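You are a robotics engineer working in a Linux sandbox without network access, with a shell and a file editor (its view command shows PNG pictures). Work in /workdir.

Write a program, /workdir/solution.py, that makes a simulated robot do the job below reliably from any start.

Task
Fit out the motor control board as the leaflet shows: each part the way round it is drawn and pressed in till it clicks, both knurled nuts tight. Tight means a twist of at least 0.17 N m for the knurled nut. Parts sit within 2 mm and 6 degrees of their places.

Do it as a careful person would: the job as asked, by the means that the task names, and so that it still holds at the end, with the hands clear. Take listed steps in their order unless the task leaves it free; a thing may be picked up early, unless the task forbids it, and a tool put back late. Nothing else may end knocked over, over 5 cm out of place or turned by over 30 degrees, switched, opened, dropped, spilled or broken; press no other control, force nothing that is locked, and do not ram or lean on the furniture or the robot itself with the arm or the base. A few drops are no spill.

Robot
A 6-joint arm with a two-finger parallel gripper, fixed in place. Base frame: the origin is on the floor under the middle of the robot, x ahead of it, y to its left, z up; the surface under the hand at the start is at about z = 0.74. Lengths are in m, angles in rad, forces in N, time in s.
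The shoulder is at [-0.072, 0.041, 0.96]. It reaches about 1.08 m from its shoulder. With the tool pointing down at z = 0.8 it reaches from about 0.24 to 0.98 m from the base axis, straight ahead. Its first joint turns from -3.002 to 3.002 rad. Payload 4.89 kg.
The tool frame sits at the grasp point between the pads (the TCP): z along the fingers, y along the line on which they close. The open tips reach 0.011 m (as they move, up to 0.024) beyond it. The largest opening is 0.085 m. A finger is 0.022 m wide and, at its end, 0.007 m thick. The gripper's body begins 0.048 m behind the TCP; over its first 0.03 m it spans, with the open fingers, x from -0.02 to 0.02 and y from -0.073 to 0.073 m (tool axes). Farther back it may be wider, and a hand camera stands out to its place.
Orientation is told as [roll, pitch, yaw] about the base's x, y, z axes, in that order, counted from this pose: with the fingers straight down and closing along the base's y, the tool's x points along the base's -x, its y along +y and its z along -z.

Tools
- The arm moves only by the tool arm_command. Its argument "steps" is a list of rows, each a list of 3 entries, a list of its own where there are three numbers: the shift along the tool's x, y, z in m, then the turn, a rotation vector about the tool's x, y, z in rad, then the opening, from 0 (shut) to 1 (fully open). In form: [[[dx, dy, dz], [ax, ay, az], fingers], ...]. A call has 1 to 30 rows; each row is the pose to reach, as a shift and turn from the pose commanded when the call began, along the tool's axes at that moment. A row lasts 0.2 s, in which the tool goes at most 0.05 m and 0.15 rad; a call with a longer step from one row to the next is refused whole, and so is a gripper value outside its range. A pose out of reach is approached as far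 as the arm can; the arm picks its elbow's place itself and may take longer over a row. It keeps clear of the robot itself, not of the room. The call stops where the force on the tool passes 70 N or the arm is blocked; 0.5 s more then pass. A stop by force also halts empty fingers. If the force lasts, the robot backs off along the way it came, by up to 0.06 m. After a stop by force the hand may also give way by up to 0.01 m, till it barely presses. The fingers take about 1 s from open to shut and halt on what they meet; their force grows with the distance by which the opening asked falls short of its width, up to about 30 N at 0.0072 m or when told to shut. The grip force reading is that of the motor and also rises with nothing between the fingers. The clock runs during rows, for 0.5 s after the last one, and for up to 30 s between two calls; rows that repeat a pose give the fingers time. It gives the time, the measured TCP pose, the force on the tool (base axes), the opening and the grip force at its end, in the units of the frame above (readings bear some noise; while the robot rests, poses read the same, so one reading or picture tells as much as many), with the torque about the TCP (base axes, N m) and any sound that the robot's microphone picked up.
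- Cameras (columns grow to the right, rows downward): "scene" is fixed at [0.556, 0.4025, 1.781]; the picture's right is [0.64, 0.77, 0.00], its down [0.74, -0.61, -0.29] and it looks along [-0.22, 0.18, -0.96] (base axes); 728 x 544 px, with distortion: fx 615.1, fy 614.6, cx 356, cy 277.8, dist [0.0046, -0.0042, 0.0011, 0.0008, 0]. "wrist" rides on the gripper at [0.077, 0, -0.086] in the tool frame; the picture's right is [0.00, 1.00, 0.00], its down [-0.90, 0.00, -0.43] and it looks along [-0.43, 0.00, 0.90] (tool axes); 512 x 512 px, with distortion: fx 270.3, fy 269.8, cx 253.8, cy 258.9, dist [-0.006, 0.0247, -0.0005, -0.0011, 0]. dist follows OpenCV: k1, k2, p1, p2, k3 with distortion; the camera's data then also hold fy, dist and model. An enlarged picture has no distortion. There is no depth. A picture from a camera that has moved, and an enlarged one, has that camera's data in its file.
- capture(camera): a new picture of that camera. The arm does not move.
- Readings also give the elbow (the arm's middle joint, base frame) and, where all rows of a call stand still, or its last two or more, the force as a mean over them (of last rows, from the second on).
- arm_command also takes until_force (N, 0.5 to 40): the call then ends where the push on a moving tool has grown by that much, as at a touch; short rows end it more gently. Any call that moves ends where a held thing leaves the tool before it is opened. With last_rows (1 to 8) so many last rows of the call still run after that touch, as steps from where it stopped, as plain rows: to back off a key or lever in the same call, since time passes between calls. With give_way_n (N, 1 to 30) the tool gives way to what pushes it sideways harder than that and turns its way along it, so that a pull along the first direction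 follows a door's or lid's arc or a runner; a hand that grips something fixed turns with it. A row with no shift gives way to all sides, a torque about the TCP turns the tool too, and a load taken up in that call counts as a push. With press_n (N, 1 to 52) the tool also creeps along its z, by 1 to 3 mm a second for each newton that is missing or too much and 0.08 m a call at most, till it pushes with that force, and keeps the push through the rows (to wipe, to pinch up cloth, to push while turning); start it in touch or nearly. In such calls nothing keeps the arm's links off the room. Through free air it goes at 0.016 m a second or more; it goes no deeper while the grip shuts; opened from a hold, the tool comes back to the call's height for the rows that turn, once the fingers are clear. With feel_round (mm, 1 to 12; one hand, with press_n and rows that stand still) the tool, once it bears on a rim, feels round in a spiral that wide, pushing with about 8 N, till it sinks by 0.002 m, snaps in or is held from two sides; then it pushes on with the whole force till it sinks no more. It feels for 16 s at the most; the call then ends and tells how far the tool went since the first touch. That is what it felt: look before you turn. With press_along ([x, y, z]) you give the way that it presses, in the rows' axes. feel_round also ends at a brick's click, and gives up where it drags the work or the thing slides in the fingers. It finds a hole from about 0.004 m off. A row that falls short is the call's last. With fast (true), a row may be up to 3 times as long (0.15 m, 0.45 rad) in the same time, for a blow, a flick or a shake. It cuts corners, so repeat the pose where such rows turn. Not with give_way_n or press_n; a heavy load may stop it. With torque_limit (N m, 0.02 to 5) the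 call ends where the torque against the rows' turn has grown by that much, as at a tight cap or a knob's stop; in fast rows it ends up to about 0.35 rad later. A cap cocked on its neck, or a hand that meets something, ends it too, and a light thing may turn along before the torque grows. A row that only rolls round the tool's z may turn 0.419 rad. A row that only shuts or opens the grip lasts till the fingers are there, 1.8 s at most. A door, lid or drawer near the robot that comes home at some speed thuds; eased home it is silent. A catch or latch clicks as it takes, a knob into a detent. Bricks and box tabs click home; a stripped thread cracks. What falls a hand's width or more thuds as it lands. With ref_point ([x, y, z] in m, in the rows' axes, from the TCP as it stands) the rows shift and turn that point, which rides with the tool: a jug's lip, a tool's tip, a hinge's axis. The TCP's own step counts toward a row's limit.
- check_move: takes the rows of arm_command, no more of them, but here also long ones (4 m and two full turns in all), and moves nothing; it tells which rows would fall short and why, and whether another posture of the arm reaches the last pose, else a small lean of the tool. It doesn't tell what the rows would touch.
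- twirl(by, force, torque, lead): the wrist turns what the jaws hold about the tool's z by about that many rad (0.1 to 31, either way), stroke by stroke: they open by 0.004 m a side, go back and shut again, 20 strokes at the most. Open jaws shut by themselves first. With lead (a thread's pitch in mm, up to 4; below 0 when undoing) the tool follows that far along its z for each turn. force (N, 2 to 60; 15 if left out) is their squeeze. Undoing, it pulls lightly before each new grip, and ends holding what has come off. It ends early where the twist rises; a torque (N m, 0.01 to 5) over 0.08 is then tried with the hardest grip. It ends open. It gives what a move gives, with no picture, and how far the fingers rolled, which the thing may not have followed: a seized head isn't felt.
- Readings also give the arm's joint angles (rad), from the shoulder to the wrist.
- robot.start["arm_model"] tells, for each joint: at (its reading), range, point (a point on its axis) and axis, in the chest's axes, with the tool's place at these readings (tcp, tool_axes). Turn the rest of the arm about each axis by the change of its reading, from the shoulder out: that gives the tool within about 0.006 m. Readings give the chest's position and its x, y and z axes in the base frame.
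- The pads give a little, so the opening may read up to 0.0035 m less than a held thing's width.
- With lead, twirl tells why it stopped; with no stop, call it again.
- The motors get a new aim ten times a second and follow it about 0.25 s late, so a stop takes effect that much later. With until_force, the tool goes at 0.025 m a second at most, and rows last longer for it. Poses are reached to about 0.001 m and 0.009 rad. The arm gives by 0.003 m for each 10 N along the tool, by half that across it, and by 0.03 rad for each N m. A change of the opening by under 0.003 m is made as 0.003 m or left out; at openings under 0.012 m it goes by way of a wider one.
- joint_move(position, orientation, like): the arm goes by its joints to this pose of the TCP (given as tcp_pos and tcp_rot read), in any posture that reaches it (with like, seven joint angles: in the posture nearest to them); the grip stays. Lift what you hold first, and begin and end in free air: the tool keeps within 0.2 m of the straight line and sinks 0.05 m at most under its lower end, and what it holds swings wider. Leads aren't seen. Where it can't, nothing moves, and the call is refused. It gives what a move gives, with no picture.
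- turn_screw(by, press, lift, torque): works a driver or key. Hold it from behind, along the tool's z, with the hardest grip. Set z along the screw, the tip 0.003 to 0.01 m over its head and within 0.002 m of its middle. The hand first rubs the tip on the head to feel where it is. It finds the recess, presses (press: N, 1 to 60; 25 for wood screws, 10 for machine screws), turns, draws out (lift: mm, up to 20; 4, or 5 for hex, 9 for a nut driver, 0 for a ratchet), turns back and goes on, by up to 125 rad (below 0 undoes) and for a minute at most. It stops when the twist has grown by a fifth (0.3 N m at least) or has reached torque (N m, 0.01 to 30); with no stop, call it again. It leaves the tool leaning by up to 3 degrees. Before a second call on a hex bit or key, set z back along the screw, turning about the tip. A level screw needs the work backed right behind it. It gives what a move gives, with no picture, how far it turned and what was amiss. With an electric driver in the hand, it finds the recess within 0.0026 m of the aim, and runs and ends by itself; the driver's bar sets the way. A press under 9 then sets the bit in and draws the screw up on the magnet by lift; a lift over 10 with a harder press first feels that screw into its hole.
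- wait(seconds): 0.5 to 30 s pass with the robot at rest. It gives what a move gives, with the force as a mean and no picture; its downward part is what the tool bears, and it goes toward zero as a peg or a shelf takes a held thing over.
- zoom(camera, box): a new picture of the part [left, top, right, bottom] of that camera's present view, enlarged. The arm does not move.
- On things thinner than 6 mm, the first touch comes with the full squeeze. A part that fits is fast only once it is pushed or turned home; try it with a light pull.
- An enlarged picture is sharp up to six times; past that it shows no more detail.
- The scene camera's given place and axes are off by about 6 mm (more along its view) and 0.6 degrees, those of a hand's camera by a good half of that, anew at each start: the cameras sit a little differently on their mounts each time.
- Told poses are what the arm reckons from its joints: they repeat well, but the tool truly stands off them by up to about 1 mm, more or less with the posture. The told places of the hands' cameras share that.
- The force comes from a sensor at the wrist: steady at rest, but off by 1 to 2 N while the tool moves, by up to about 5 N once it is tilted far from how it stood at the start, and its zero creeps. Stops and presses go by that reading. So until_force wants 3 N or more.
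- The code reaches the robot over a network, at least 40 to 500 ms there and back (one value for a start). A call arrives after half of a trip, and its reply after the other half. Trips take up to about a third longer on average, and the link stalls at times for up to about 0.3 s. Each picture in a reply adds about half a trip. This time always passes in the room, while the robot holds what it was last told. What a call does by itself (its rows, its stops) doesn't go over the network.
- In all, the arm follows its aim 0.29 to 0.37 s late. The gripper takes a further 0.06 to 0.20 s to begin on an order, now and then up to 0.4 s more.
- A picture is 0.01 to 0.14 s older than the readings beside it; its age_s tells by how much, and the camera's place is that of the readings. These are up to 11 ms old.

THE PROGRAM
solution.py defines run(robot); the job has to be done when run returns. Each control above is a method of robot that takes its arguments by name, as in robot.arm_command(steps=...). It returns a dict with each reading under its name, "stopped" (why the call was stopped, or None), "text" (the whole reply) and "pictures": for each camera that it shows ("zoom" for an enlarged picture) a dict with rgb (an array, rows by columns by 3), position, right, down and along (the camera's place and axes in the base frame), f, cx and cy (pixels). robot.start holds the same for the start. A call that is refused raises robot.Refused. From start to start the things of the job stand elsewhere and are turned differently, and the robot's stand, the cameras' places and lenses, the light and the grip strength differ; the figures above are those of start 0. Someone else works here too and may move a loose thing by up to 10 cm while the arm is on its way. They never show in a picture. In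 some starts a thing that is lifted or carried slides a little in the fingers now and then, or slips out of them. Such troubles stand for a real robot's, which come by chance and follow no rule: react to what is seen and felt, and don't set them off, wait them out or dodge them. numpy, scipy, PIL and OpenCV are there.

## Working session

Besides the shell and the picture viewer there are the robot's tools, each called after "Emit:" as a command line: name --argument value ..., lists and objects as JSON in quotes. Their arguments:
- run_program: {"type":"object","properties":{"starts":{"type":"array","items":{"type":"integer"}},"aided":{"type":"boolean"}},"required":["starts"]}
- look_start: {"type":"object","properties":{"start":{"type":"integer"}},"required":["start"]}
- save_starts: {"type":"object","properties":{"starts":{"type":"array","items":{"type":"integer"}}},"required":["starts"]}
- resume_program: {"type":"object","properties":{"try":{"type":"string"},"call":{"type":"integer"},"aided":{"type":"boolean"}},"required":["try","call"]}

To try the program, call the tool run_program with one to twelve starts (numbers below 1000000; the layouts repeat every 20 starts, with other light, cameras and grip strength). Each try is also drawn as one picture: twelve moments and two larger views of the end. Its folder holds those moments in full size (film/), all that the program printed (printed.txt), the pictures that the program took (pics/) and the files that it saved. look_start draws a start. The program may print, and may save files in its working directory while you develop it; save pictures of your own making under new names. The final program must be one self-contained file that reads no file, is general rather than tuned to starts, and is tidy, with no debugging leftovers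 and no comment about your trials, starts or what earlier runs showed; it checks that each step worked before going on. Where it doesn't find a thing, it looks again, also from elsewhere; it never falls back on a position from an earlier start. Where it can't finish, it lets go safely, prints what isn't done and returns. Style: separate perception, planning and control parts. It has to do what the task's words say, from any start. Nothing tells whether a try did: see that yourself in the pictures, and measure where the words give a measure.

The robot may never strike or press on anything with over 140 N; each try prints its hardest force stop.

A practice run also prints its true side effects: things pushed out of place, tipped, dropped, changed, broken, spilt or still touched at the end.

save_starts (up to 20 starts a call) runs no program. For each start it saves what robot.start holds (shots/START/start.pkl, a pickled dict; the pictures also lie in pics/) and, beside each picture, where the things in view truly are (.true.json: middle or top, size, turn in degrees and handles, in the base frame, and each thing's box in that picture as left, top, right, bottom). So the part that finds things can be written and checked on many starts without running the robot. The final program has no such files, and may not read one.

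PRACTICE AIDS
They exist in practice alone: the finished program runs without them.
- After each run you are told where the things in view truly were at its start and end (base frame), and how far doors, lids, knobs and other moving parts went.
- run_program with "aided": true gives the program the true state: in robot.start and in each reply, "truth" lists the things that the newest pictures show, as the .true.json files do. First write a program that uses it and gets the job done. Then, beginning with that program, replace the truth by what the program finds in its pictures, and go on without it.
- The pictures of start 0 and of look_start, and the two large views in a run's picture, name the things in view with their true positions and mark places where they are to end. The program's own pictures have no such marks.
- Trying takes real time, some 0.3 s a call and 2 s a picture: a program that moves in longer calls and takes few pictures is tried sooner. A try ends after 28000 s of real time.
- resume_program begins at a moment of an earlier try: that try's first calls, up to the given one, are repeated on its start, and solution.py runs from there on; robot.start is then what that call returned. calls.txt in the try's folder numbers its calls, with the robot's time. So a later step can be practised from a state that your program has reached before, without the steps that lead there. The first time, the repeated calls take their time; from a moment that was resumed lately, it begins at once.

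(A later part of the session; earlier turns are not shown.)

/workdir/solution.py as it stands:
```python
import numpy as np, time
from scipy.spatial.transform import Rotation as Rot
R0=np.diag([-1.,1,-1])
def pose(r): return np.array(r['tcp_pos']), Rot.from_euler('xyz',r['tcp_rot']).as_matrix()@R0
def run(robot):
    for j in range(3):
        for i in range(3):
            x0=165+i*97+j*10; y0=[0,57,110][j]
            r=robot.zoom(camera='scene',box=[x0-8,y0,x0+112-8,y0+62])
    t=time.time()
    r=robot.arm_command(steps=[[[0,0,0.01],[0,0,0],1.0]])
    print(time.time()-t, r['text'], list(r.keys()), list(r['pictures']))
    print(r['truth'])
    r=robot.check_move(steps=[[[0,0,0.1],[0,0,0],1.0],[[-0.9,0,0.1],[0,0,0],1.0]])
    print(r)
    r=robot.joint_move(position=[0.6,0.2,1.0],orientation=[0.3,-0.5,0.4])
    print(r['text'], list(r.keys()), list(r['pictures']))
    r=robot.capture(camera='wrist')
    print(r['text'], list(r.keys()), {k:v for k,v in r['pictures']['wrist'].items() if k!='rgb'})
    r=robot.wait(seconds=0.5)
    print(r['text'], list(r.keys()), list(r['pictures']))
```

View /tmp/a.png

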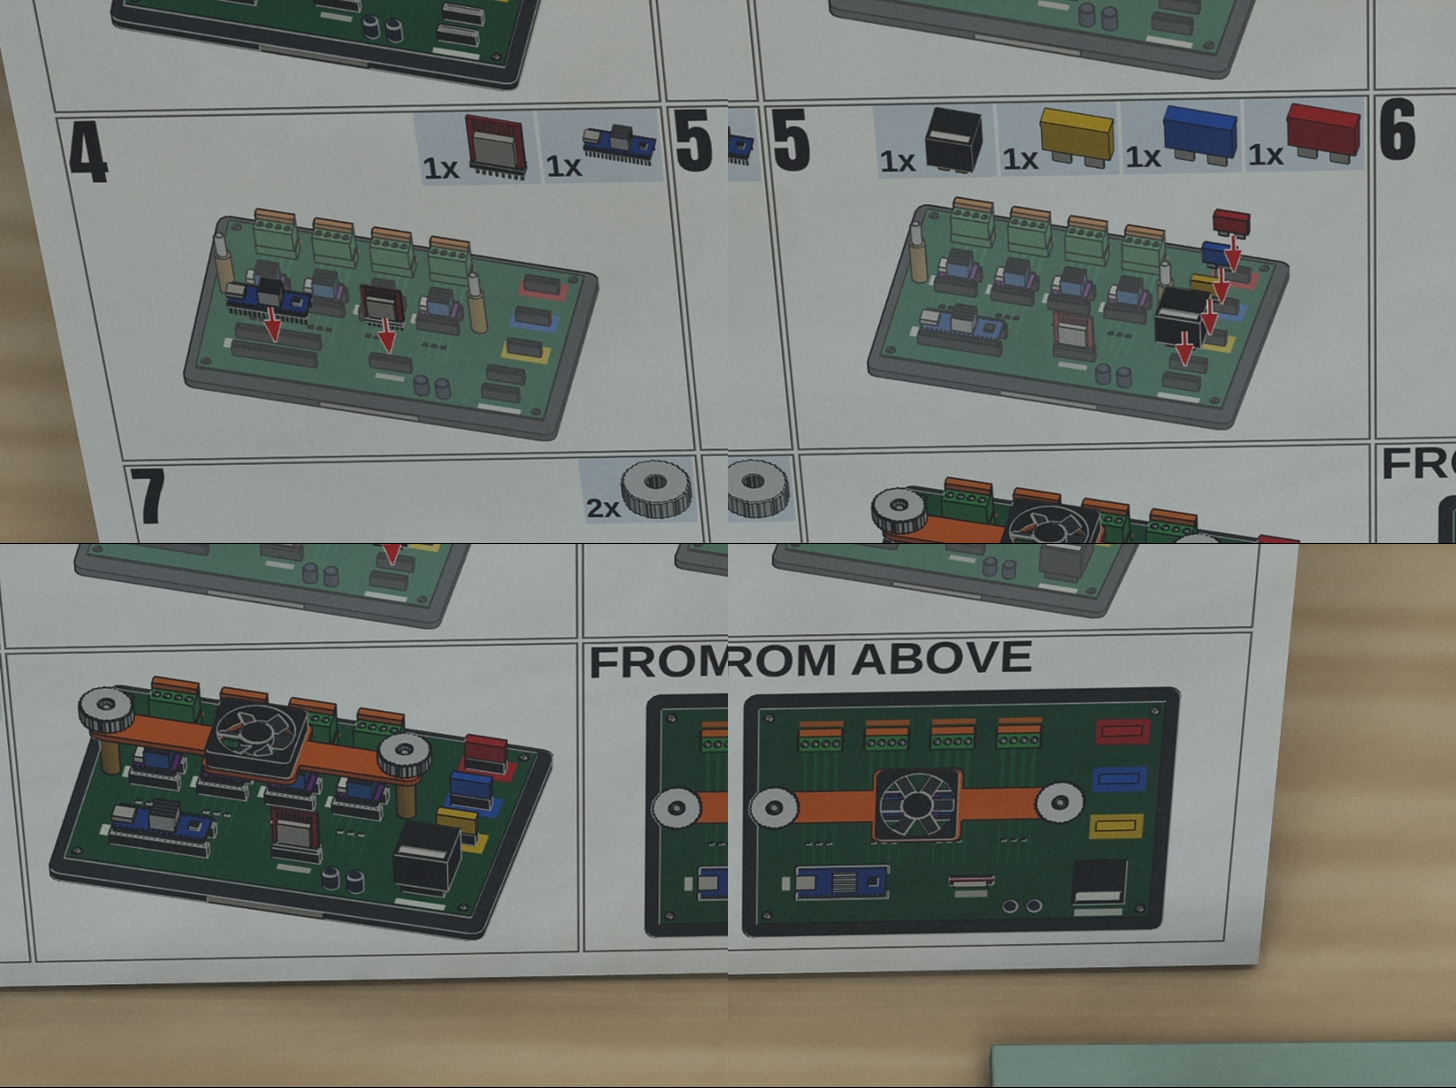

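View /tmp/b.png

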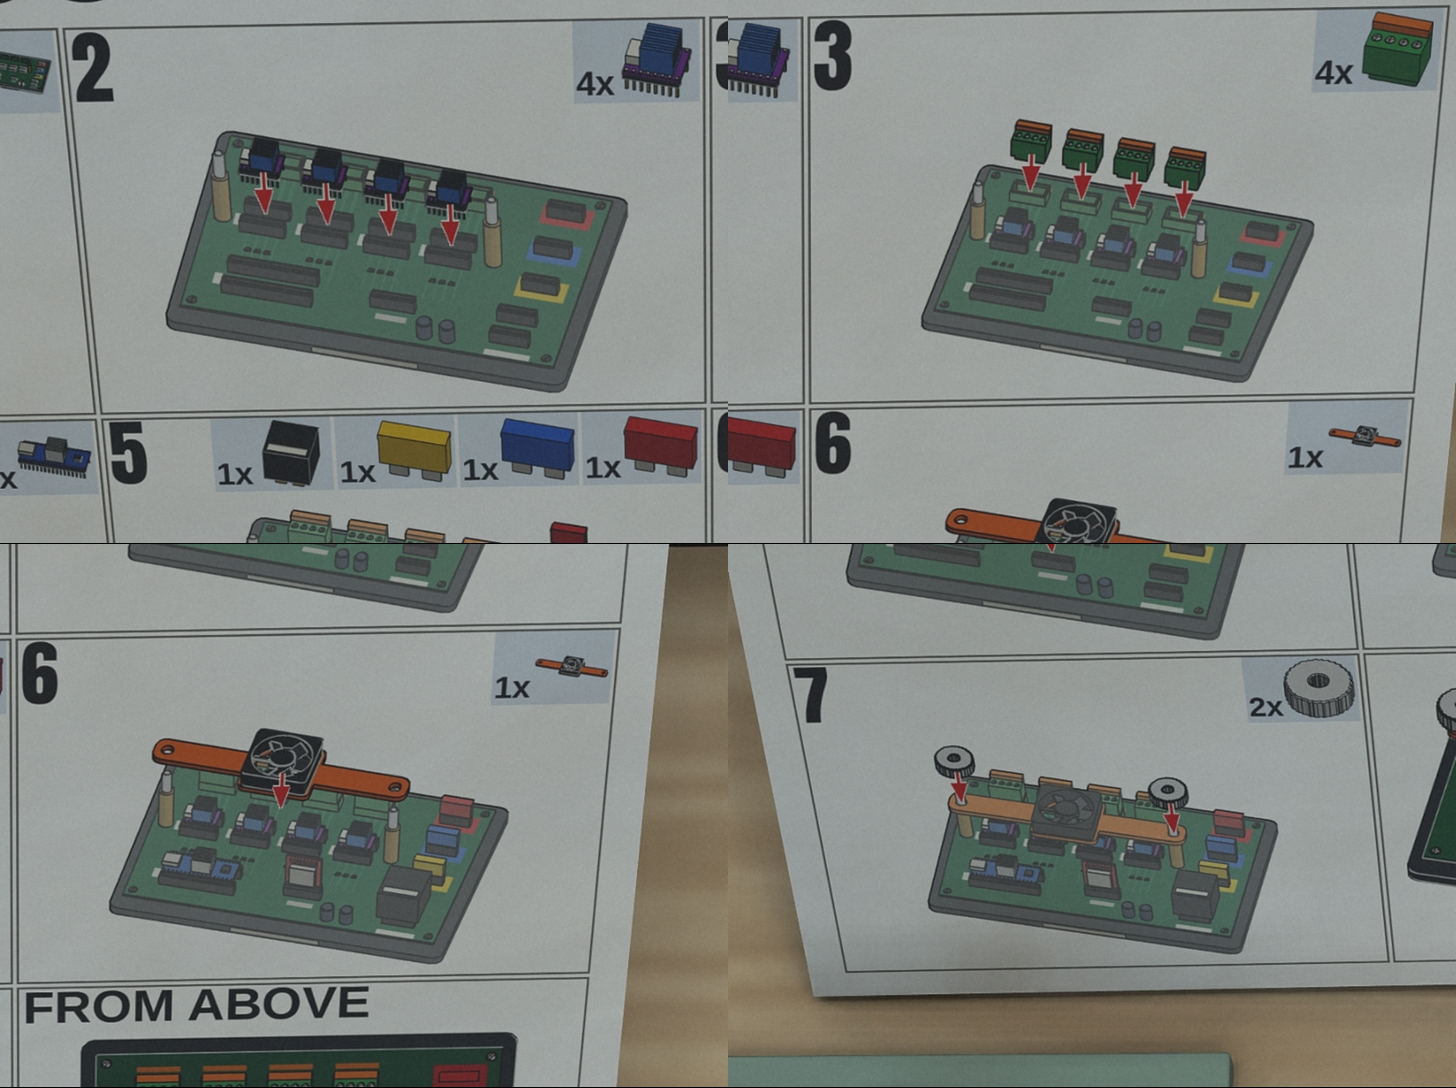

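```bash
mkdir -p /workdir/dev && cd /workdir/dev && cat > x_base.py <<'E'
import numpy as np, time, pickle, cv2
from scipy.spatial.transform import Rotation as Rot
DOWN=np.diag([-1.,1,-1])
def rx(a): return Rot.from_rotvec([a,0,0]).as_matrix()
def ry(a): return Rot.from_rotvec([0,a,0]).as_matrix()
def rz(a): return Rot.from_rotvec([0,0,a]).as_matrix()
BASE=np.array([0.06,0,0.96]); LO=np.array([-2.96,-1.65,0.1,-1.15,-2.96,-3.05]); HI=np.array([2.96,1.95,2.86,4.76,2.96,3.05])
def fk(q):
    th=q[1]+q[2]-q[3]
    R=rz(q[0])@ry(th)@rx(np.pi/2-q[4])@DOWN@rz(q[5])
    W=BASE+rz(q[0])@np.array([.425*np.sin(q[1])+.392*np.sin(q[1]+q[2])+.1*np.cos(th),.134,.425*np.cos(q[1])+.392*np.cos(q[1]+q[2])-.1*np.sin(th)])
    return W+.242*R[:,2],R
def ik(p,R,flip=1):
    W=p-.242*R[:,2]-BASE
    r=np.hypot(W[0],W[1])
    if r<.14: return None
    q1=np.arctan2(W[1],W[0])-np.arcsin(.134/r)
    M=rz(-q1)@R; z=M[:,2]
    q5=flip*np.arccos(np.clip(z[1],-1,1))
    s=np.sin(q5); th=np.arctan2(-z[0]/s,-z[2]/s)
    N=(ry(th)@rx(np.pi/2-q5)@DOWN).T@M
    q6=np.arctan2(N[1,0],N[0,0])
    u=np.sqrt(r*r-.134**2)-.1*np.cos(th); v=W[2]+.1*np.sin(th)
    c=(u*u+v*v-.425**2-.392**2)/(2*.425*.392)
    if abs(c)>1: return None
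    q3=np.arccos(c); q2=np.arctan2(u,v)-np.arctan2(.392*np.sin(q3),.425+.392*c)
    q4=(q2+q3-th+1.3)%(2*np.pi)-1.3
    q=np.array([q1,q2,q3,q4,q5,q6])
    return q if np.all(q>LO) and np.all(q<HI) else None
def pose(r): return np.array(r['tcp_pos']), Rot.from_euler('xyz',r['tcp_rot']).as_matrix()@DOWN
CAMP=np.array([.077,0,-.086])
def proj(pic,P):
    d=np.atleast_2d(P)-pic['position']; x=d@pic['right']/(d@pic['along']); y=d@pic['down']/(d@pic['along'])
    return np.c_[pic['f']*x+pic['cx'],pic.get('fy',pic['f'])*y+pic['cy']]
class X:
    def __init__(s,robot):
        s.r=robot; s.last=robot.start; s.g=1.0; s.log=[]
        w=robot.start['pictures'].get('wrist')
        p,R=pose(robot.start)
        s.Rc=np.array([[0,-.9031,-.4294],[1,0,0],[0,-.4294,.9031]])
    def jm(s,p,R):
        q=ik(np.array(p,float),R)
        if q is None: return False
        try: s.last=s.r.joint_move(position=[float(v) for v in p],orientation=Rot.from_matrix(R@DOWN).as_euler('xyz').tolist(),like=[q[0],q[1],0,*q[2:]])
        except s.r.Refused as e: print('refused',e); return False
        return True
    def go(s,p,R=None,g=None,v=0.04,w=0.14,hold=0,**kw):
        p0,R0=pose(s.last); R=R0 if R is None else R
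        if g is not None: s.g=g
        d=R0.T@(np.array(p)-p0); a=Rot.from_matrix(R0.T@R).as_rotvec()
        n=int(max(1,np.ceil(np.linalg.norm(d)/v),np.ceil(np.linalg.norm(a)/w)))
        m=min(n,30-hold)
        rows=[[(d*k/n).tolist(),(a*k/n).tolist(),s.g] for k in range(1,m+1)]
        s.last=s.r.arm_command(steps=rows+rows[-1:]*hold,**kw)
        if m<n and not s.last['stopped']: s.go(p,R,g,v,w,hold,**kw)
        return s.last
    def grip(s,g):
        s.g=g; s.last=s.r.arm_command(steps=[[[0,0,0],[0,0,0],g]]*3); return s.last
    def wait(s,t=.5): s.last=s.r.wait(seconds=t); return s.last
    def cam(s):
        p,R=pose(s.last); C=R@s.Rc
        return dict(position=p+R@CAMP,right=C[:,0],down=C[:,1],along=C[:,2],f=270.3,cx=253.8,cy=258.9)
    def shot(s,P,rad,tag):
        c=s.cam(); u=proj(c,P)[0]; h=max(43,rad*270/((P-c['position'])@c['along'])); u=np.clip(u,h,511-h)
        pic=s.r.zoom(camera='wrist',box=[int(u[0]-h),int(u[1]-h),int(u[0]-h)+int(2*h),int(u[1]-h)+int(2*h)])['pictures']['zoom']
        s.keep(pic,tag); return pic
    def keep(s,pic,tag):
        s.log.append(dict(pic=pic,tag=tag,read={k:v for k,v in s.last.items() if k not in('pictures','text')}))
    def save(s): pickle.dump(s.log,open('log.pkl','wb'))
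    def viewpose(s,P,az,tilt,dist):
        """tool yaw az (camera looks toward az), tool pitch tilt (camera-up positive); target on the optical axis"""
        R=rz(az)@ry(-tilt)@DOWN
        return np.array(P)-dist*(R@s.Rc)[:,2]-R@CAMP,R
E
python3 - <<'E'
import sys; sys.path.insert(0,'/workdir/dev')
from x_base import *
for i in (0,4,9):
    s=pickle.load(open(f'/workdir/shots/{i}/start.pkl','rb'))
    q=np.delete(s['arm_model']['at'],2); print(fk(q)[0],s['tcp_pos'],ik(*pose(s)),q)
    w=s['pictures']['wrist']; p,R=pose(s); print(R.T@(w['position']-p), R.T@w['along'], w['cx'],w['cy'],w['dist'])
q=np.array([-0.093, 0.07, 2.066, 2.436, 1.077, -0.494]); p,R=fk(q); print(p,Rot.from_matrix(R@DOWN).as_euler('xyz'), ik(p,R))
E
cat > x1.py <<'E'
def run(robot):
    t0=time.time(); print('t0',t0)
    x=X(robot); T=robot.start['truth']
    p,R=pose(x.last); x.go([p[0],p[1],1.05])
    b=[t for t in T if 'chassis' in t['name']][0]; B=np.array(b['centre']); B[2]=0.755; yaw=np.radians(b['yaw'])
    az0=np.arctan2(B[1],B[0])
    for az,tilt in [(0,-0.3),(1.57,0),(-1.57,0),(0,0.3)]:
        if x.jm(*x.viewpose(B,az0+az,tilt,0.27)):
            x.wait(); x.shot(B,0.13,'board')
            for dx in(-.065,0,.065):
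                for dy in(-.03,.03):
                    x.shot(B+rz(yaw)@[dx,dy,0],0.043,'boardz')
    print('board',time.time()-t0)
    x.save()
E
cat x_base.py x1.py > ../solution.py
```

```text
[0.06143441 0.45735375 1.07841052] [0.0614, 0.4574, 1.0784] [ 1.26935859 -0.11742731  1.8460574   1.7280363   1.56888651  1.26935802] [ 1.26973 -0.11781  1.84656  1.72892  1.56975  1.26973]
[ 0.07747385 -0.0004     -0.08684523] [-4.31205340e-01  8.00000000e-04  9.02239394e-01] 253.8 258.9 [-0.006   0.0247 -0.0005 -0.0011  0.    ]
[0.43898494 0.44641998 0.98168477] [0.4392, 0.4464, 0.9813] [0.63561206 0.253656   1.70534103 1.96179378 1.57037425 0.63561065] [0.63582 0.25325 1.70466 1.96018 1.57027 0.63547]
[ 0.07722525 -0.00052509 -0.08745585] [-0.42989514  0.00119427  0.90286579] 253.8 258.9 [-0.006   0.0247 -0.0005 -0.0011  0.    ]
[0.46630982 0.3421564  0.98059115] [0.4661, 0.342, 0.9806] [0.44436899 0.13124878 1.85598121 1.98542423 1.56993655 0.44436822] [0.44471 0.1316  1.85581 1.98636 1.57045 0.44436]
[ 0.07627365 -0.0002     -0.08674763] [-4.32104538e-01 -7.00000000e-04  9.01837595e-01] 253.8 258.9 [-0.006   0.0247 -0.0005 -0.0011  0.    ]
[0.60011986 0.19940418 0.9999875 ] [ 0.29818559 -0.49483439  0.4013014 ] [-0.093  0.07   2.066  2.436  1.077 -0.494]
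```

Emit:
run_program --starts '[0,1,9]' --aided true

```text
start 0: the program ran to its end; ended at 30 s after 37 calls; force stops 0; side effects: none; picture: runs/005_start0/film.png
truly, at the start (base frame, m): control board chassis middle [0.315, 0.688, 0.771], turned 0.0 degrees; fan bridge middle [0.622, 0.818, 0.755], turned 108.0 degrees; motor driver middle [-0.012, 0.608, 0.756], turned 118.0 degrees; terminal block middle [0.006, 0.682, 0.754], turned -71.0 degrees; motor driver middle [0.02, 0.601, 0.756], turned -65.0 degrees; terminal block middle [0.12, 0.651, 0.754], turned -159.0 degrees; motor driver middle [0.404, 0.581, 0.751], turned 111.0 degrees; terminal block middle [0.106, 0.725, 0.754], turned -121.0 degrees; motor driver middle [0.195, 0.572, 0.751], turned 107.0 degrees; terminal block middle [0.236, 0.523, 0.746], turned 107.0 degrees; flat fuse middle [0.68, 0.542, 0.742], turned 66.0 degrees; flat fuse middle [0.445, 0.591, 0.75], turned 129.0 degrees; flat fuse middle [0.533, 0.568, 0.742], turned -35.0 degrees; relay middle [0.334, 0.573, 0.753], turned -4.0 degrees; processor card middle [0.024, 0.766, 0.761], turned 0.0 degrees; radio card middle [0.125, 0.765, 0.768], turned 0.0 degrees
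truly, at the end (base frame, m): control board chassis middle [0.315, 0.688, 0.771], turned 0.0 degrees; fan bridge middle [0.622, 0.818, 0.755], turned 108.0 degrees; terminal block middle [0.006, 0.682, 0.754], turned -71.0 degrees; terminal block middle [0.12, 0.651, 0.754], turned -159.0 degrees; motor driver middle [0.404, 0.581, 0.751], turned 111.0 degrees; terminal block middle [0.106, 0.725, 0.754], turned -121.0 degrees; motor driver middle [0.195, 0.572, 0.751], turned 107.0 degrees; terminal block middle [0.236, 0.523, 0.746], turned 107.0 degrees; flat fuse middle [0.68, 0.542, 0.742], turned 66.0 degrees; flat fuse middle [0.445, 0.591, 0.75], turned 129.0 degrees; flat fuse middle [0.533, 0.568, 0.742], turned -35.0 degrees; relay middle [0.334, 0.573, 0.753], turned -4.0 degrees; processor card middle [0.024, 0.766, 0.761], turned 0.0 degrees; radio card middle [0.125, 0.765, 0.768], turned 0.0 degrees; knurled nut middle [0.539, 0.68, 0.755], turned -152.0 degrees; knurled nut middle [0.681, 0.582, 0.751], turned -99.0 degrees
t0 1798257479.282295
board 25.68530011177063

start 1: the program ran to its end; ended at 30 s after 37 calls; force stops 0; side effects: none; picture: runs/005_start1/film.png
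truly, at the start (base frame, m): control board chassis middle [0.638, 0.335, 0.771], turned -90.0 degrees; fan bridge middle [0.577, 0.022, 0.756], turned -25.0 degrees; motor driver middle [0.503, 0.659, 0.751], turned -104.0 degrees; terminal block middle [0.547, 0.519, 0.754], turned -101.0 degrees; motor driver middle [0.579, 0.702, 0.754], turned -10.0 degrees; terminal block middle [0.69, 0.556, 0.754], turned -84.0 degrees; motor driver middle [0.61, 0.467, 0.756], turned -66.0 degrees; terminal block middle [0.65, 0.634, 0.754], turned 7.0 degrees; motor driver middle [0.547, 0.591, 0.756], turned -151.0 degrees; terminal block middle [0.44, 0.441, 0.746], turned 54.0 degrees; flat fuse middle [0.617, -0.108, 0.742], turned -97.0 degrees; flat fuse middle [0.529, 0.345, 0.742], turned -101.0 degrees; flat fuse middle [0.836, 0.072, 0.742], turned 127.0 degrees; relay middle [0.51, 0.192, 0.753], turned -29.0 degrees; processor card middle [0.716, 0.626, 0.761], turned -90.0 degrees; radio card middle [0.715, 0.525, 0.768], turned -90.0 degrees
truly, at the end (base frame, m): control board chassis middle [0.638, 0.335, 0.771], turned -90.0 degrees; fan bridge middle [0.577, 0.022, 0.756], turned -25.0 degrees; motor driver middle [0.503, 0.659, 0.751], turned -104.0 degrees; terminal block middle [0.547, 0.519, 0.754], turned -101.0 degrees; motor driver middle [0.579, 0.702, 0.754], turned -10.0 degrees; terminal block middle [0.69, 0.556, 0.754], turned -84.0 degrees; motor driver middle [0.61, 0.467, 0.756], turned -66.0 degrees; terminal block middle [0.65, 0.634, 0.754], turned 7.0 degrees; motor driver middle [0.547, 0.591, 0.756], turned -151.0 degrees; terminal block middle [0.44, 0.441, 0.746], turned 54.0 degrees; flat fuse middle [0.617, -0.108,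 0.742], turned -97.0 degrees; flat fuse middle [0.529, 0.345, 0.742], turned -101.0 degrees; flat fuse middle [0.836, 0.072, 0.742], turned 127.0 degrees; relay middle [0.51, 0.192, 0.753], turned -29.0 degrees; processor card middle [0.716, 0.626, 0.761], turned -90.0 degrees; radio card middle [0.715, 0.525, 0.768], turned -90.0 degrees
t0 1798257479.5473545
board 25.9656822681427

start 9: the program ran to its end; ended at 27 s after 37 calls; force stops 0; side effects: none; picture: runs/005_start9/film.png
truly, at the start (base frame, m): control board chassis middle [0.639, 0.334, 0.771], turned -45.0 degrees; fan bridge middle [0.954, 0.206, 0.755], turned -131.0 degrees; motor driver middle [0.323, 0.444, 0.751], turned 44.0 degrees; terminal block middle [0.407, 0.434, 0.754], turned 77.0 degrees; motor driver middle [0.336, 0.428, 0.751], turned -140.0 degrees; terminal block middle [0.401, 0.526, 0.754], turned -38.0 degrees; motor driver middle [0.491, 0.436, 0.756], turned -111.0 degrees; terminal block middle [0.495, 0.498, 0.762], turned 45.0 degrees; motor driver middle [0.575, 0.462, 0.756], turned 82.0 degrees; terminal block middle [0.519, 0.288, 0.746], turned 89.0 degrees; flat fuse middle [0.968, 0.347, 0.742], turned -54.0 degrees; flat fuse middle [0.576, 0.247, 0.742], turned -29.0 degrees; flat fuse middle [0.735, 0.144, 0.75], turned -15.0 degrees; relay middle [0.76, 0.22, 0.765], turned 45.0 degrees; processor card middle [0.488, 0.595, 0.761], turned -45.0 degrees; radio card middle [0.559, 0.523, 0.768], turned -45.0 degrees
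truly, at the end (base frame, m): control board chassis middle [0.639, 0.334, 0.771], turned -45.0 degrees; fan bridge middle [0.954, 0.206, 0.755], turned -131.0 degrees; terminal block middle [0.407, 0.434, 0.754], turned 77.0 degrees; terminal block middle [0.401, 0.526, 0.754], turned -38.0 degrees; motor driver middle [0.491, 0.436, 0.756], turned -111.0 degrees; terminal block middle [0.495, 0.498, 0.762], turned 45.0 degrees; motor driver middle [0.575, 0.462, 0.756], turned 82.0 degrees; terminal block middle [0.519, 0.288, 0.746], turned 89.0 degrees; flat fuse middle [0.968, 0.347, 0.742], turned -54.0 degrees; flat fuse middle [0.576, 0.247, 0.742], turned -29.0 degrees; flat fuse middle [0.735, 0.144, 0.75], turned -15.0 degrees; relay middle [0.76, 0.22, 0.765], turned 45.0 degrees; processor card middle [0.488, 0.595, 0.761], turned -45.0 degrees; radio card middle [0.559, 0.523, 0.768], turned -45.0 degrees; knurled nut middle [0.829, 0.15, 0.755], turned 90.0 degrees; knurled nut middle [0.773, 0.073, 0.755], turned 115.0 degrees
t0 1798257479.8066618
board 24.702935457229614
```

```bash
cd /workdir; ls runs; cat runs/00[567]*/printed.txt; ls -la runs/005*
```

```text
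002_start0
003_start4
004_start4
005_start0
005_start1
005_start9
t0 1798257479.282295
board 25.68530011177063
t0 1798257479.5473545
board 25.9656822681427
t0 1798257479.8066618
board 24.702935457229614
runs/005_start0:
total 22632
drwxr-xr-x 4 agent agent     4096 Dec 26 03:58 .
drwxr-xr-x 8 agent agent     4096 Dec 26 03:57 ..
-rw-r--r-- 1 agent agent      567 Jan  1  1970 calls.txt
drwxr-xr-x 2 agent agent     4096 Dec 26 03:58 film
-rw-r--r-- 1 agent agent  1092945 Jan  1  1970 film.png
-rw-r--r-- 1 agent agent 22045284 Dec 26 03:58 log.pkl
drwxr-xr-x 2 agent agent     4096 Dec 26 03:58 pics
-rw-r--r-- 1 agent agent       45 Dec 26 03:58 printed.txt
-rw-r--r-- 1 agent agent     4451 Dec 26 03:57 solution.py

runs/005_start1:
total 22612
drwxr-xr-x 4 agent agent     4096 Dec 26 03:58 .
drwxr-xr-x 8 agent agent     4096 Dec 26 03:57 ..
-rw-r--r-- 1 agent agent      566 Jan  1  1970 calls.txt
drwxr-xr-x 2 agent agent     4096 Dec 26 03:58 film
-rw-r--r-- 1 agent agent  1071530 Jan  1  1970 film.png
-rw-r--r-- 1 agent agent 22045284 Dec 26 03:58 log.pkl
drwxr-xr-x 2 agent agent     4096 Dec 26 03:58 pics
-rw-r--r-- 1 agent agent       45 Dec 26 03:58 printed.txt
-rw-r--r-- 1 agent agent     4451 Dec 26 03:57 solution.py

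runs/005_start9:
total 22608
drwxr-xr-x 4 agent agent     4096 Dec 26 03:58 .
drwxr-xr-x 8 agent agent     4096 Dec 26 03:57 ..
-rw-r--r-- 1 agent agent      566 Jan  1  1970 calls.txt
drwxr-xr-x 2 agent agent     4096 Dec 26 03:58 film
-rw-r--r-- 1 agent agent  1065681 Jan  1  1970 film.png
-rw-r--r-- 1 agent agent 22045284 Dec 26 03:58 log.pkl
drwxr-xr-x 2 agent agent     4096 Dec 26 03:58 pics
-rw-r--r-- 1 agent agent       47 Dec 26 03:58 printed.txt
-rw-r--r-- 1 agent agent     4451 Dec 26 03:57 solution.py
```

```bash
cd /workdir/dev; cat > u.py <<'E'
import pickle, numpy as np, cv2, sys, glob
from PIL import Image, ImageDraw
def load(run): return pickle.load(open(f'/workdir/runs/{run}/log.pkl','rb'))
def sheet(imgs,cols,size=None,out='/tmp/a.png',labels=None):
    imgs=[Image.fromarray(np.ascontiguousarray(i)) if not isinstance(i,Image.Image) else i for i in imgs]
    if size: imgs=[i.resize((size,int(size*i.height/i.width)),Image.LANCZOS) for i in imgs]
    w=max(i.width for i in imgs); h=max(i.height for i in imgs)
    W=Image.new('RGB',(w*cols,h*((len(imgs)+cols-1)//cols)))
    for k,i in enumerate(imgs):
        W.paste(i,((k%cols)*w,(k//cols)*h))
        if labels is not None: ImageDraw.Draw(W).text(((k%cols)*w+3,(k//cols)*h+3),str(labels[k]),fill=(255,255,0),stroke_width=1,stroke_fill=(0,0,0))
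    W.save(out)
E
python3 -c "
from u import *
L=load('005_start9')
sheet([L[i]['pic']['rgb'] for i in (0,1,2,3,5,6)],3)
print(L[1]['pic']['f'],L[0]['pic']['f'])
"
```

```text
1568.3 531.1
```

View /tmp/a.png

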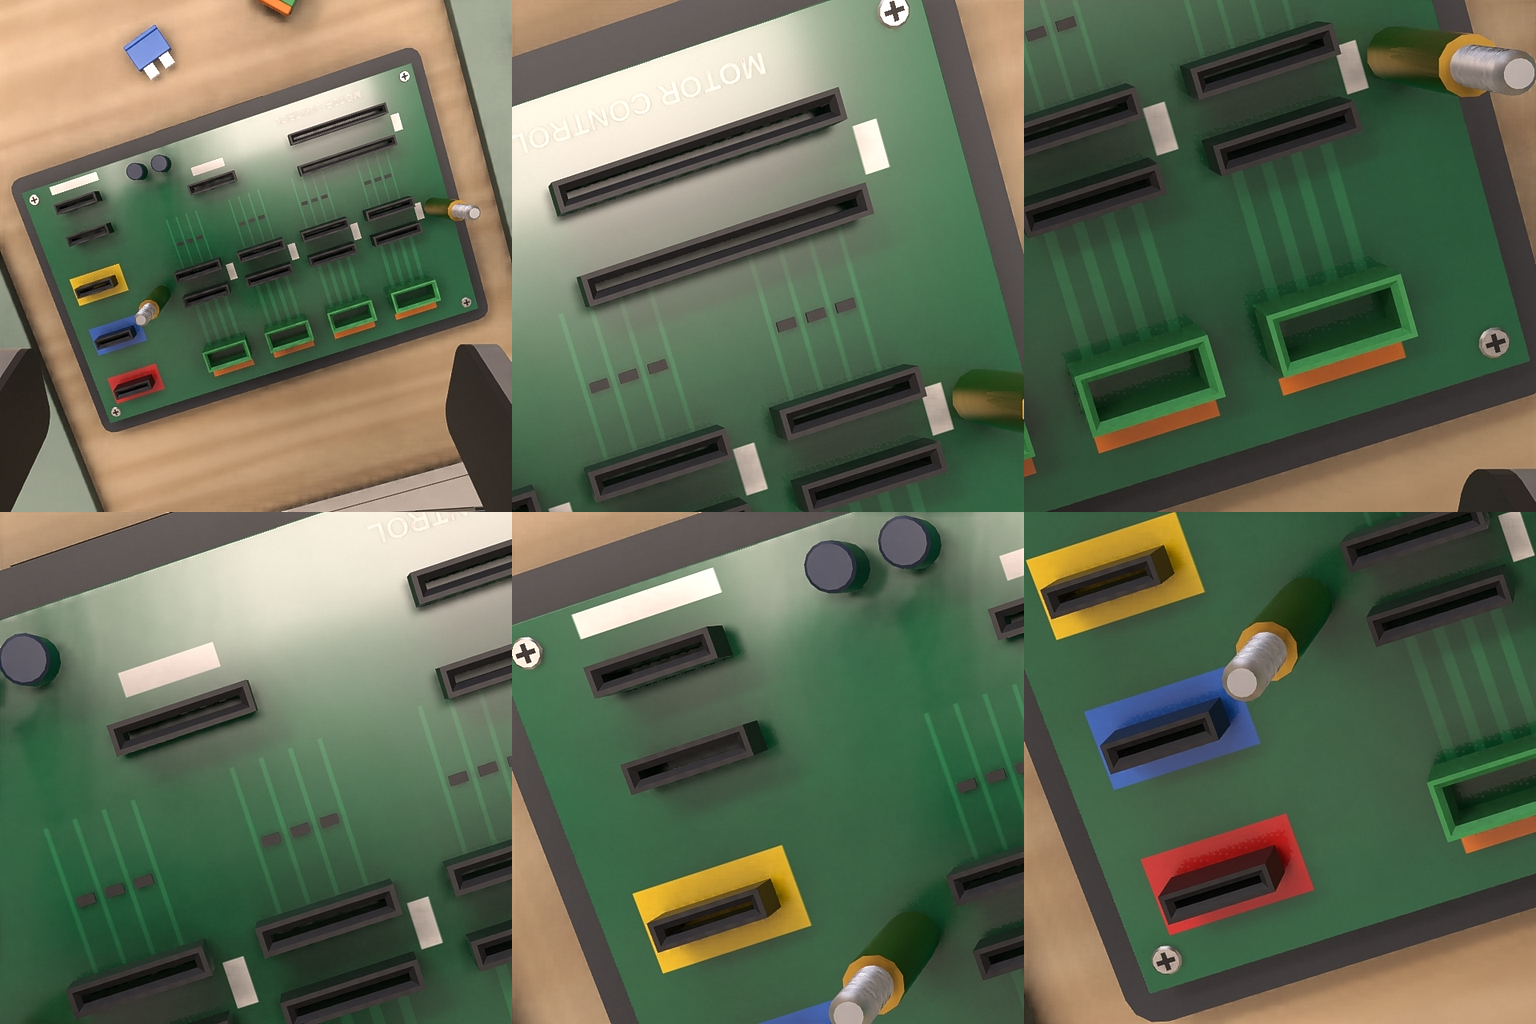

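```bash
cd /workdir/dev; cat > x2.py <<'E'
def run(robot):
    t0=time.time()
    x=X(robot); T=robot.start['truth']
    p,R=pose(x.last); x.go([p[0],p[1],1.05])
    b=[t for t in T if 'chassis' in t['name']][0]; B=np.array(b['centre']); B[2]=0.755; yaw=np.radians(b['yaw'])
    az0=np.arctan2(B[1],B[0])
    for az,tilt in [(0,0.2),(1.0,0),(-1.0,0),(0,-0.3)]:
        if x.jm(*x.viewpose(B,az0+az,tilt,0.27)):
            x.wait(); x.shot(B,0.13,'board')
    T=x.r.capture(camera='scene')['truth']+T
    seen=set()
    for t in T:
        key=(t['name'],t['tilt'])
        if key in seen or 'chassis' in t['name']: continue
        seen.add(key); P=np.array(t['centre']); az0=np.arctan2(P[1],P[0])
        for az,tilt,d in [(0,-0.4,.19),(0,0.5,.25),(1.2,0.45,.25),(-1.2,0.45,.25),(0,0,.2),(1.7,0,.2),(-1.7,0,.2)]:
            p,R=x.viewpose(P,az0+az,tilt,d)
            if ik(p,R) is None: continue
            if x.jm(p+[0,0,.07],R):
                x.go(p,R,hold=3); x.shot(P,0.02 if 'bridge' not in key[0] else .085,t); x.go(p+[0,0,.07])
    if x.jm([0.5,0.1,0.95],DOWN):
        for g in (1,.6,.45,.3,.2,.1,0):
            x.grip(g); x.wait(1); x.keep(x.r.capture(camera='wrist')['pictures']['wrist'],'grip'); x.shot(np.array([0.5,0.1,0.94]),.03,'gripz')
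    print('t',time.time()-t0)
    x.save()
E
cat x_base.py x2.py > ../solution.py
```

```text
(no output)
```

Emit:
run_program --starts '[6,9,11]' --aided true

```text
start 6: the program ran to its end; ended at 411 s after 263 calls; force stops 0; side effects: none; picture: runs/006_start6/film.png
truly, at the start (base frame, m): control board chassis middle [0.638, 0.435, 0.771], turned -90.0 degrees; fan bridge middle [0.757, 0.12, 0.758], turned -31.0 degrees; motor driver middle [0.512, 0.743, 0.751], turned 86.0 degrees; terminal block middle [0.519, 0.688, 0.75], turned 121.0 degrees; motor driver middle [0.494, 0.701, 0.751], turned -8.0 degrees; terminal block middle [0.686, 0.678, 0.754], turned 65.0 degrees; motor driver middle [0.516, 0.438, 0.751], turned -97.0 degrees; terminal block middle [0.638, 0.632, 0.754], turned -121.0 degrees; motor driver middle [0.571, 0.685, 0.756], turned -131.0 degrees; terminal block middle [0.717, 0.574, 0.754], turned 122.0 degrees; flat fuse middle [0.489, 0.112, 0.742], turned 113.0 degrees; flat fuse middle [0.525, 0.268, 0.742], turned 171.0 degrees; flat fuse middle [0.56, 0.236, 0.75], turned -160.0 degrees; relay middle [0.535, 0.329, 0.753], turned -65.0 degrees; processor card middle [0.523, 0.522, 0.749], turned 52.0 degrees; radio card middle [0.715, 0.625, 0.768], turned -90.0 degrees
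truly, at the end (base frame, m): control board chassis middle [0.638, 0.435, 0.771], turned -90.0 degrees; fan bridge middle [0.757, 0.12, 0.758], turned -31.0 degrees; motor driver middle [0.512, 0.743, 0.751], turned 86.0 degrees; terminal block middle [0.519, 0.688, 0.75], turned 121.0 degrees; motor driver middle [0.494, 0.701, 0.751], turned -8.0 degrees; terminal block middle [0.686, 0.678, 0.754], turned 65.0 degrees; motor driver middle [0.516, 0.438, 0.751], turned -97.0 degrees; terminal block middle [0.638, 0.632, 0.754], turned -121.0 degrees; motor driver middle [0.571, 0.685, 0.756], turned -131.0 degrees; terminal block middle [0.717, 0.574, 0.754], turned 122.0 degrees; flat fuse middle [0.489, 0.112, 0.742], turned 113.0 degrees; flat fuse middle [0.525, 0.268, 0.742], turned 171.0 degrees; flat fuse middle [0.56, 0.236, 0.75], turned -160.0 degrees; relay middle [0.535, 0.329, 0.753], turned -65.0 degrees; processor card middle [0.523, 0.522, 0.749], turned 52.0 degrees; radio card middle [0.715, 0.625, 0.768], turned -90.0 degrees
t 222.1513683795929

start 9: the program ran to its end; ended at 402 s after 255 calls; force stops 0; side effects: none; picture: runs/006_start9/film.png
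truly, at the start (base frame, m): control board chassis middle [0.639, 0.334, 0.771], turned -45.0 degrees; fan bridge middle [0.954, 0.206, 0.755], turned -131.0 degrees; motor driver middle [0.323, 0.444, 0.751], turned 44.0 degrees; terminal block middle [0.407, 0.434, 0.754], turned 77.0 degrees; motor driver middle [0.336, 0.428, 0.751], turned -140.0 degrees; terminal block middle [0.401, 0.526, 0.754], turned -38.0 degrees; motor driver middle [0.491, 0.436, 0.756], turned -111.0 degrees; terminal block middle [0.495, 0.498, 0.762], turned 45.0 degrees; motor driver middle [0.575, 0.462, 0.756], turned 82.0 degrees; terminal block middle [0.519, 0.288, 0.746], turned 89.0 degrees; flat fuse middle [0.968, 0.347, 0.742], turned -54.0 degrees; flat fuse middle [0.576, 0.247, 0.742], turned -29.0 degrees; flat fuse middle [0.735, 0.144, 0.75], turned -15.0 degrees; relay middle [0.76, 0.22, 0.765], turned 45.0 degrees; processor card middle [0.488, 0.595, 0.761], turned -45.0 degrees; radio card middle [0.559, 0.523, 0.768], turned -45.0 degrees
truly, at the end (base frame, m): control board chassis middle [0.639, 0.334, 0.771], turned -45.0 degrees; fan bridge middle [0.954, 0.206, 0.755], turned -131.0 degrees; terminal block middle [0.401, 0.526, 0.754], turned -38.0 degrees; motor driver middle [0.491, 0.436, 0.756], turned -111.0 degrees; terminal block middle [0.495, 0.498, 0.762], turned 45.0 degrees; motor driver middle [0.575, 0.462, 0.756], turned 82.0 degrees; terminal block middle [0.519, 0.288, 0.746], turned 89.0 degrees; flat fuse middle [0.968, 0.347, 0.742], turned -54.0 degrees; flat fuse middle [0.576, 0.247, 0.742], turned -29.0 degrees; flat fuse middle [0.735, 0.144, 0.75], turned -15.0 degrees; relay middle [0.76, 0.22, 0.765], turned 45.0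 degrees; processor card middle [0.488, 0.595, 0.761], turned -45.0 degrees; radio card middle [0.559, 0.523, 0.768], turned -45.0 degrees; knurled nut middle [0.829, 0.15, 0.755], turned 90.0 degrees; knurled nut middle [0.773, 0.073, 0.755], turned 115.0 degrees; fuse board middle [0.819, 0.168, 0.748], turned -45.0 degrees
t 214.43982338905334

start 11: the program ran to its end; ended at 452 s after 279 calls; force stops 1, the hardest at 87 N; side effects: none; picture: runs/006_start11/film.png
truly, at the start (base frame, m): control board chassis middle [0.638, -0.215, 0.771], turned -90.0 degrees; fan bridge middle [0.489, -0.557, 0.748], turned 113.0 degrees; motor driver middle [0.5, 0.077, 0.751], turned -139.0 degrees; terminal block middle [0.554, 0.012, 0.754], turned 3.0 degrees; motor driver middle [0.519, 0.17, 0.751], turned 144.0 degrees; terminal block middle [0.652, 0.058, 0.762], turned -90.0 degrees; motor driver middle [0.717, 0.123, 0.756], turned 5.0 degrees; terminal block middle [0.699, 0.015, 0.754], turned -67.0 degrees; motor driver middle [0.489, 0.0, 0.751], turned 178.0 degrees; terminal block middle [0.61, -0.064, 0.754], turned -134.0 degrees; flat fuse middle [0.868, -0.468, 0.742], turned -163.0 degrees; flat fuse middle [0.521, -0.305, 0.742], turned -76.0 degrees; flat fuse middle [0.673, -0.591, 0.75], turned -102.0 degrees; relay middle [0.619, -0.393, 0.761], turned 12.0 degrees; processor card middle [0.716, 0.076, 0.761], turned -90.0 degrees; radio card middle [0.715, -0.025, 0.768], turned -90.0 degrees
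truly, at the end (base frame, m): control board chassis middle [0.638, -0.215, 0.771], turned -90.0 degrees; fan bridge middle [0.489, -0.557, 0.748], turned 113.0 degrees; motor driver middle [0.5, 0.077, 0.751], turned -139.0 degrees; terminal block middle [0.554, 0.012, 0.754], turned 3.0 degrees; motor driver middle [0.519, 0.17, 0.751], turned 144.0 degrees; terminal block middle [0.652, 0.058, 0.762], turned -90.0 degrees; motor driver middle [0.717, 0.123, 0.756], turned 5.0 degrees; terminal block middle [0.699, 0.015, 0.754], turned -67.0 degrees; motor driver middle [0.489, 0.0, 0.751], turned 178.0 degrees; terminal block middle [0.61, -0.064, 0.754], turned -134.0 degrees; flat fuse middle [0.868, -0.468, 0.742], turned -163.0 degrees; flat fuse middle [0.521, -0.305, 0.742], turned -76.0 degrees; flat fuse middle [0.673, -0.591, 0.75], turned -102.0 degrees; relay middle [0.619, -0.393, 0.761], turned 12.0 degrees; processor card middle [0.716, 0.076, 0.761], turned -90.0 degrees; radio card middle [0.715, -0.025, 0.768], turned -90.0 degrees
t 239.3716344833374
```

```bash
cd /workdir/dev; python3 -c "
from u import *
for r in ('006_start6','006_start9','006_start11'):
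    L=load(r); last=None; print(r)
    for i,l in enumerate(L):
        t=l['tag']; k=t if isinstance(t,str) else (t['name'],t['tilt'])
        if k!=last and k not in ('gripz',) and last!='gripz': print(i,k,end='; ')
        last=k
        if l['read']['stopped']: print('\nSTOP',i,l['read']['stopped'],l['read']['tcp_pos'],l['read']['tcp_rot'],l['read']['contact_force'])
    print()
"; grep -i -B2 -A2 stop ../runs/006_start11/calls.txt
```

```text
006_start6
0 board; 4 ('fan bridge', 7); 11 ('motor driver', 0); 17 ('terminal block', 90); 23 ('motor driver', 180); 29 ('motor driver', 98); 35 ('flat fuse', 87); 41 ('relay', 90); 48 ('processor card', 104); 55 ('radio card', 0); 59 grip; 
006_start9
0 board; 4 ('fan bridge', 5); 7 ('motor driver', 180); 14 ('terminal block', 90); 21 ('motor driver', 98); 28 ('terminal block', 0); 35 ('flat fuse', 87); 36 ('relay', 0); 43 ('processor card', 0); 50 ('radio card', 0); 57 grip; 
006_start11
0 board; 4 ('fan bridge', 0); 11 ('motor driver', 180); 18 ('terminal block', 90); 25 ('terminal block', 0); 32 ('motor driver', 98); 39 ('flat fuse', 87); 
STOP 41 stopped in row 3: the force on the tool passed its limit at 87 N (the readings are from after the stop); the commanded pose is now the measured one [0.8803, -0.3828, 0.9158] [0.176, -0.459, -1.768] [-8.6, 0.3, 2.4]
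42 ('relay', 90); 49 ('processor card', 0); 56 ('radio card', 0); 63 grip; 
```

```bash
cd /workdir/dev; python3 -c "
from u import *
A=load('006_start6');B=load('006_start9');C=load('006_start11')
sheet([A[i]['pic']['rgb'] for i in (11,12,13,14,29,30,31,32,23,24,25,26)],4,384)
sheet([B[i]['pic']['rgb'] for i in (28,29,30,31,14,15,16,17,36,37,38,39)]+[A[i]['pic']['rgb'] for i in (41,42,43,44)],4,384,out='/tmp/b.png')
"
```

```text
(no output)
```

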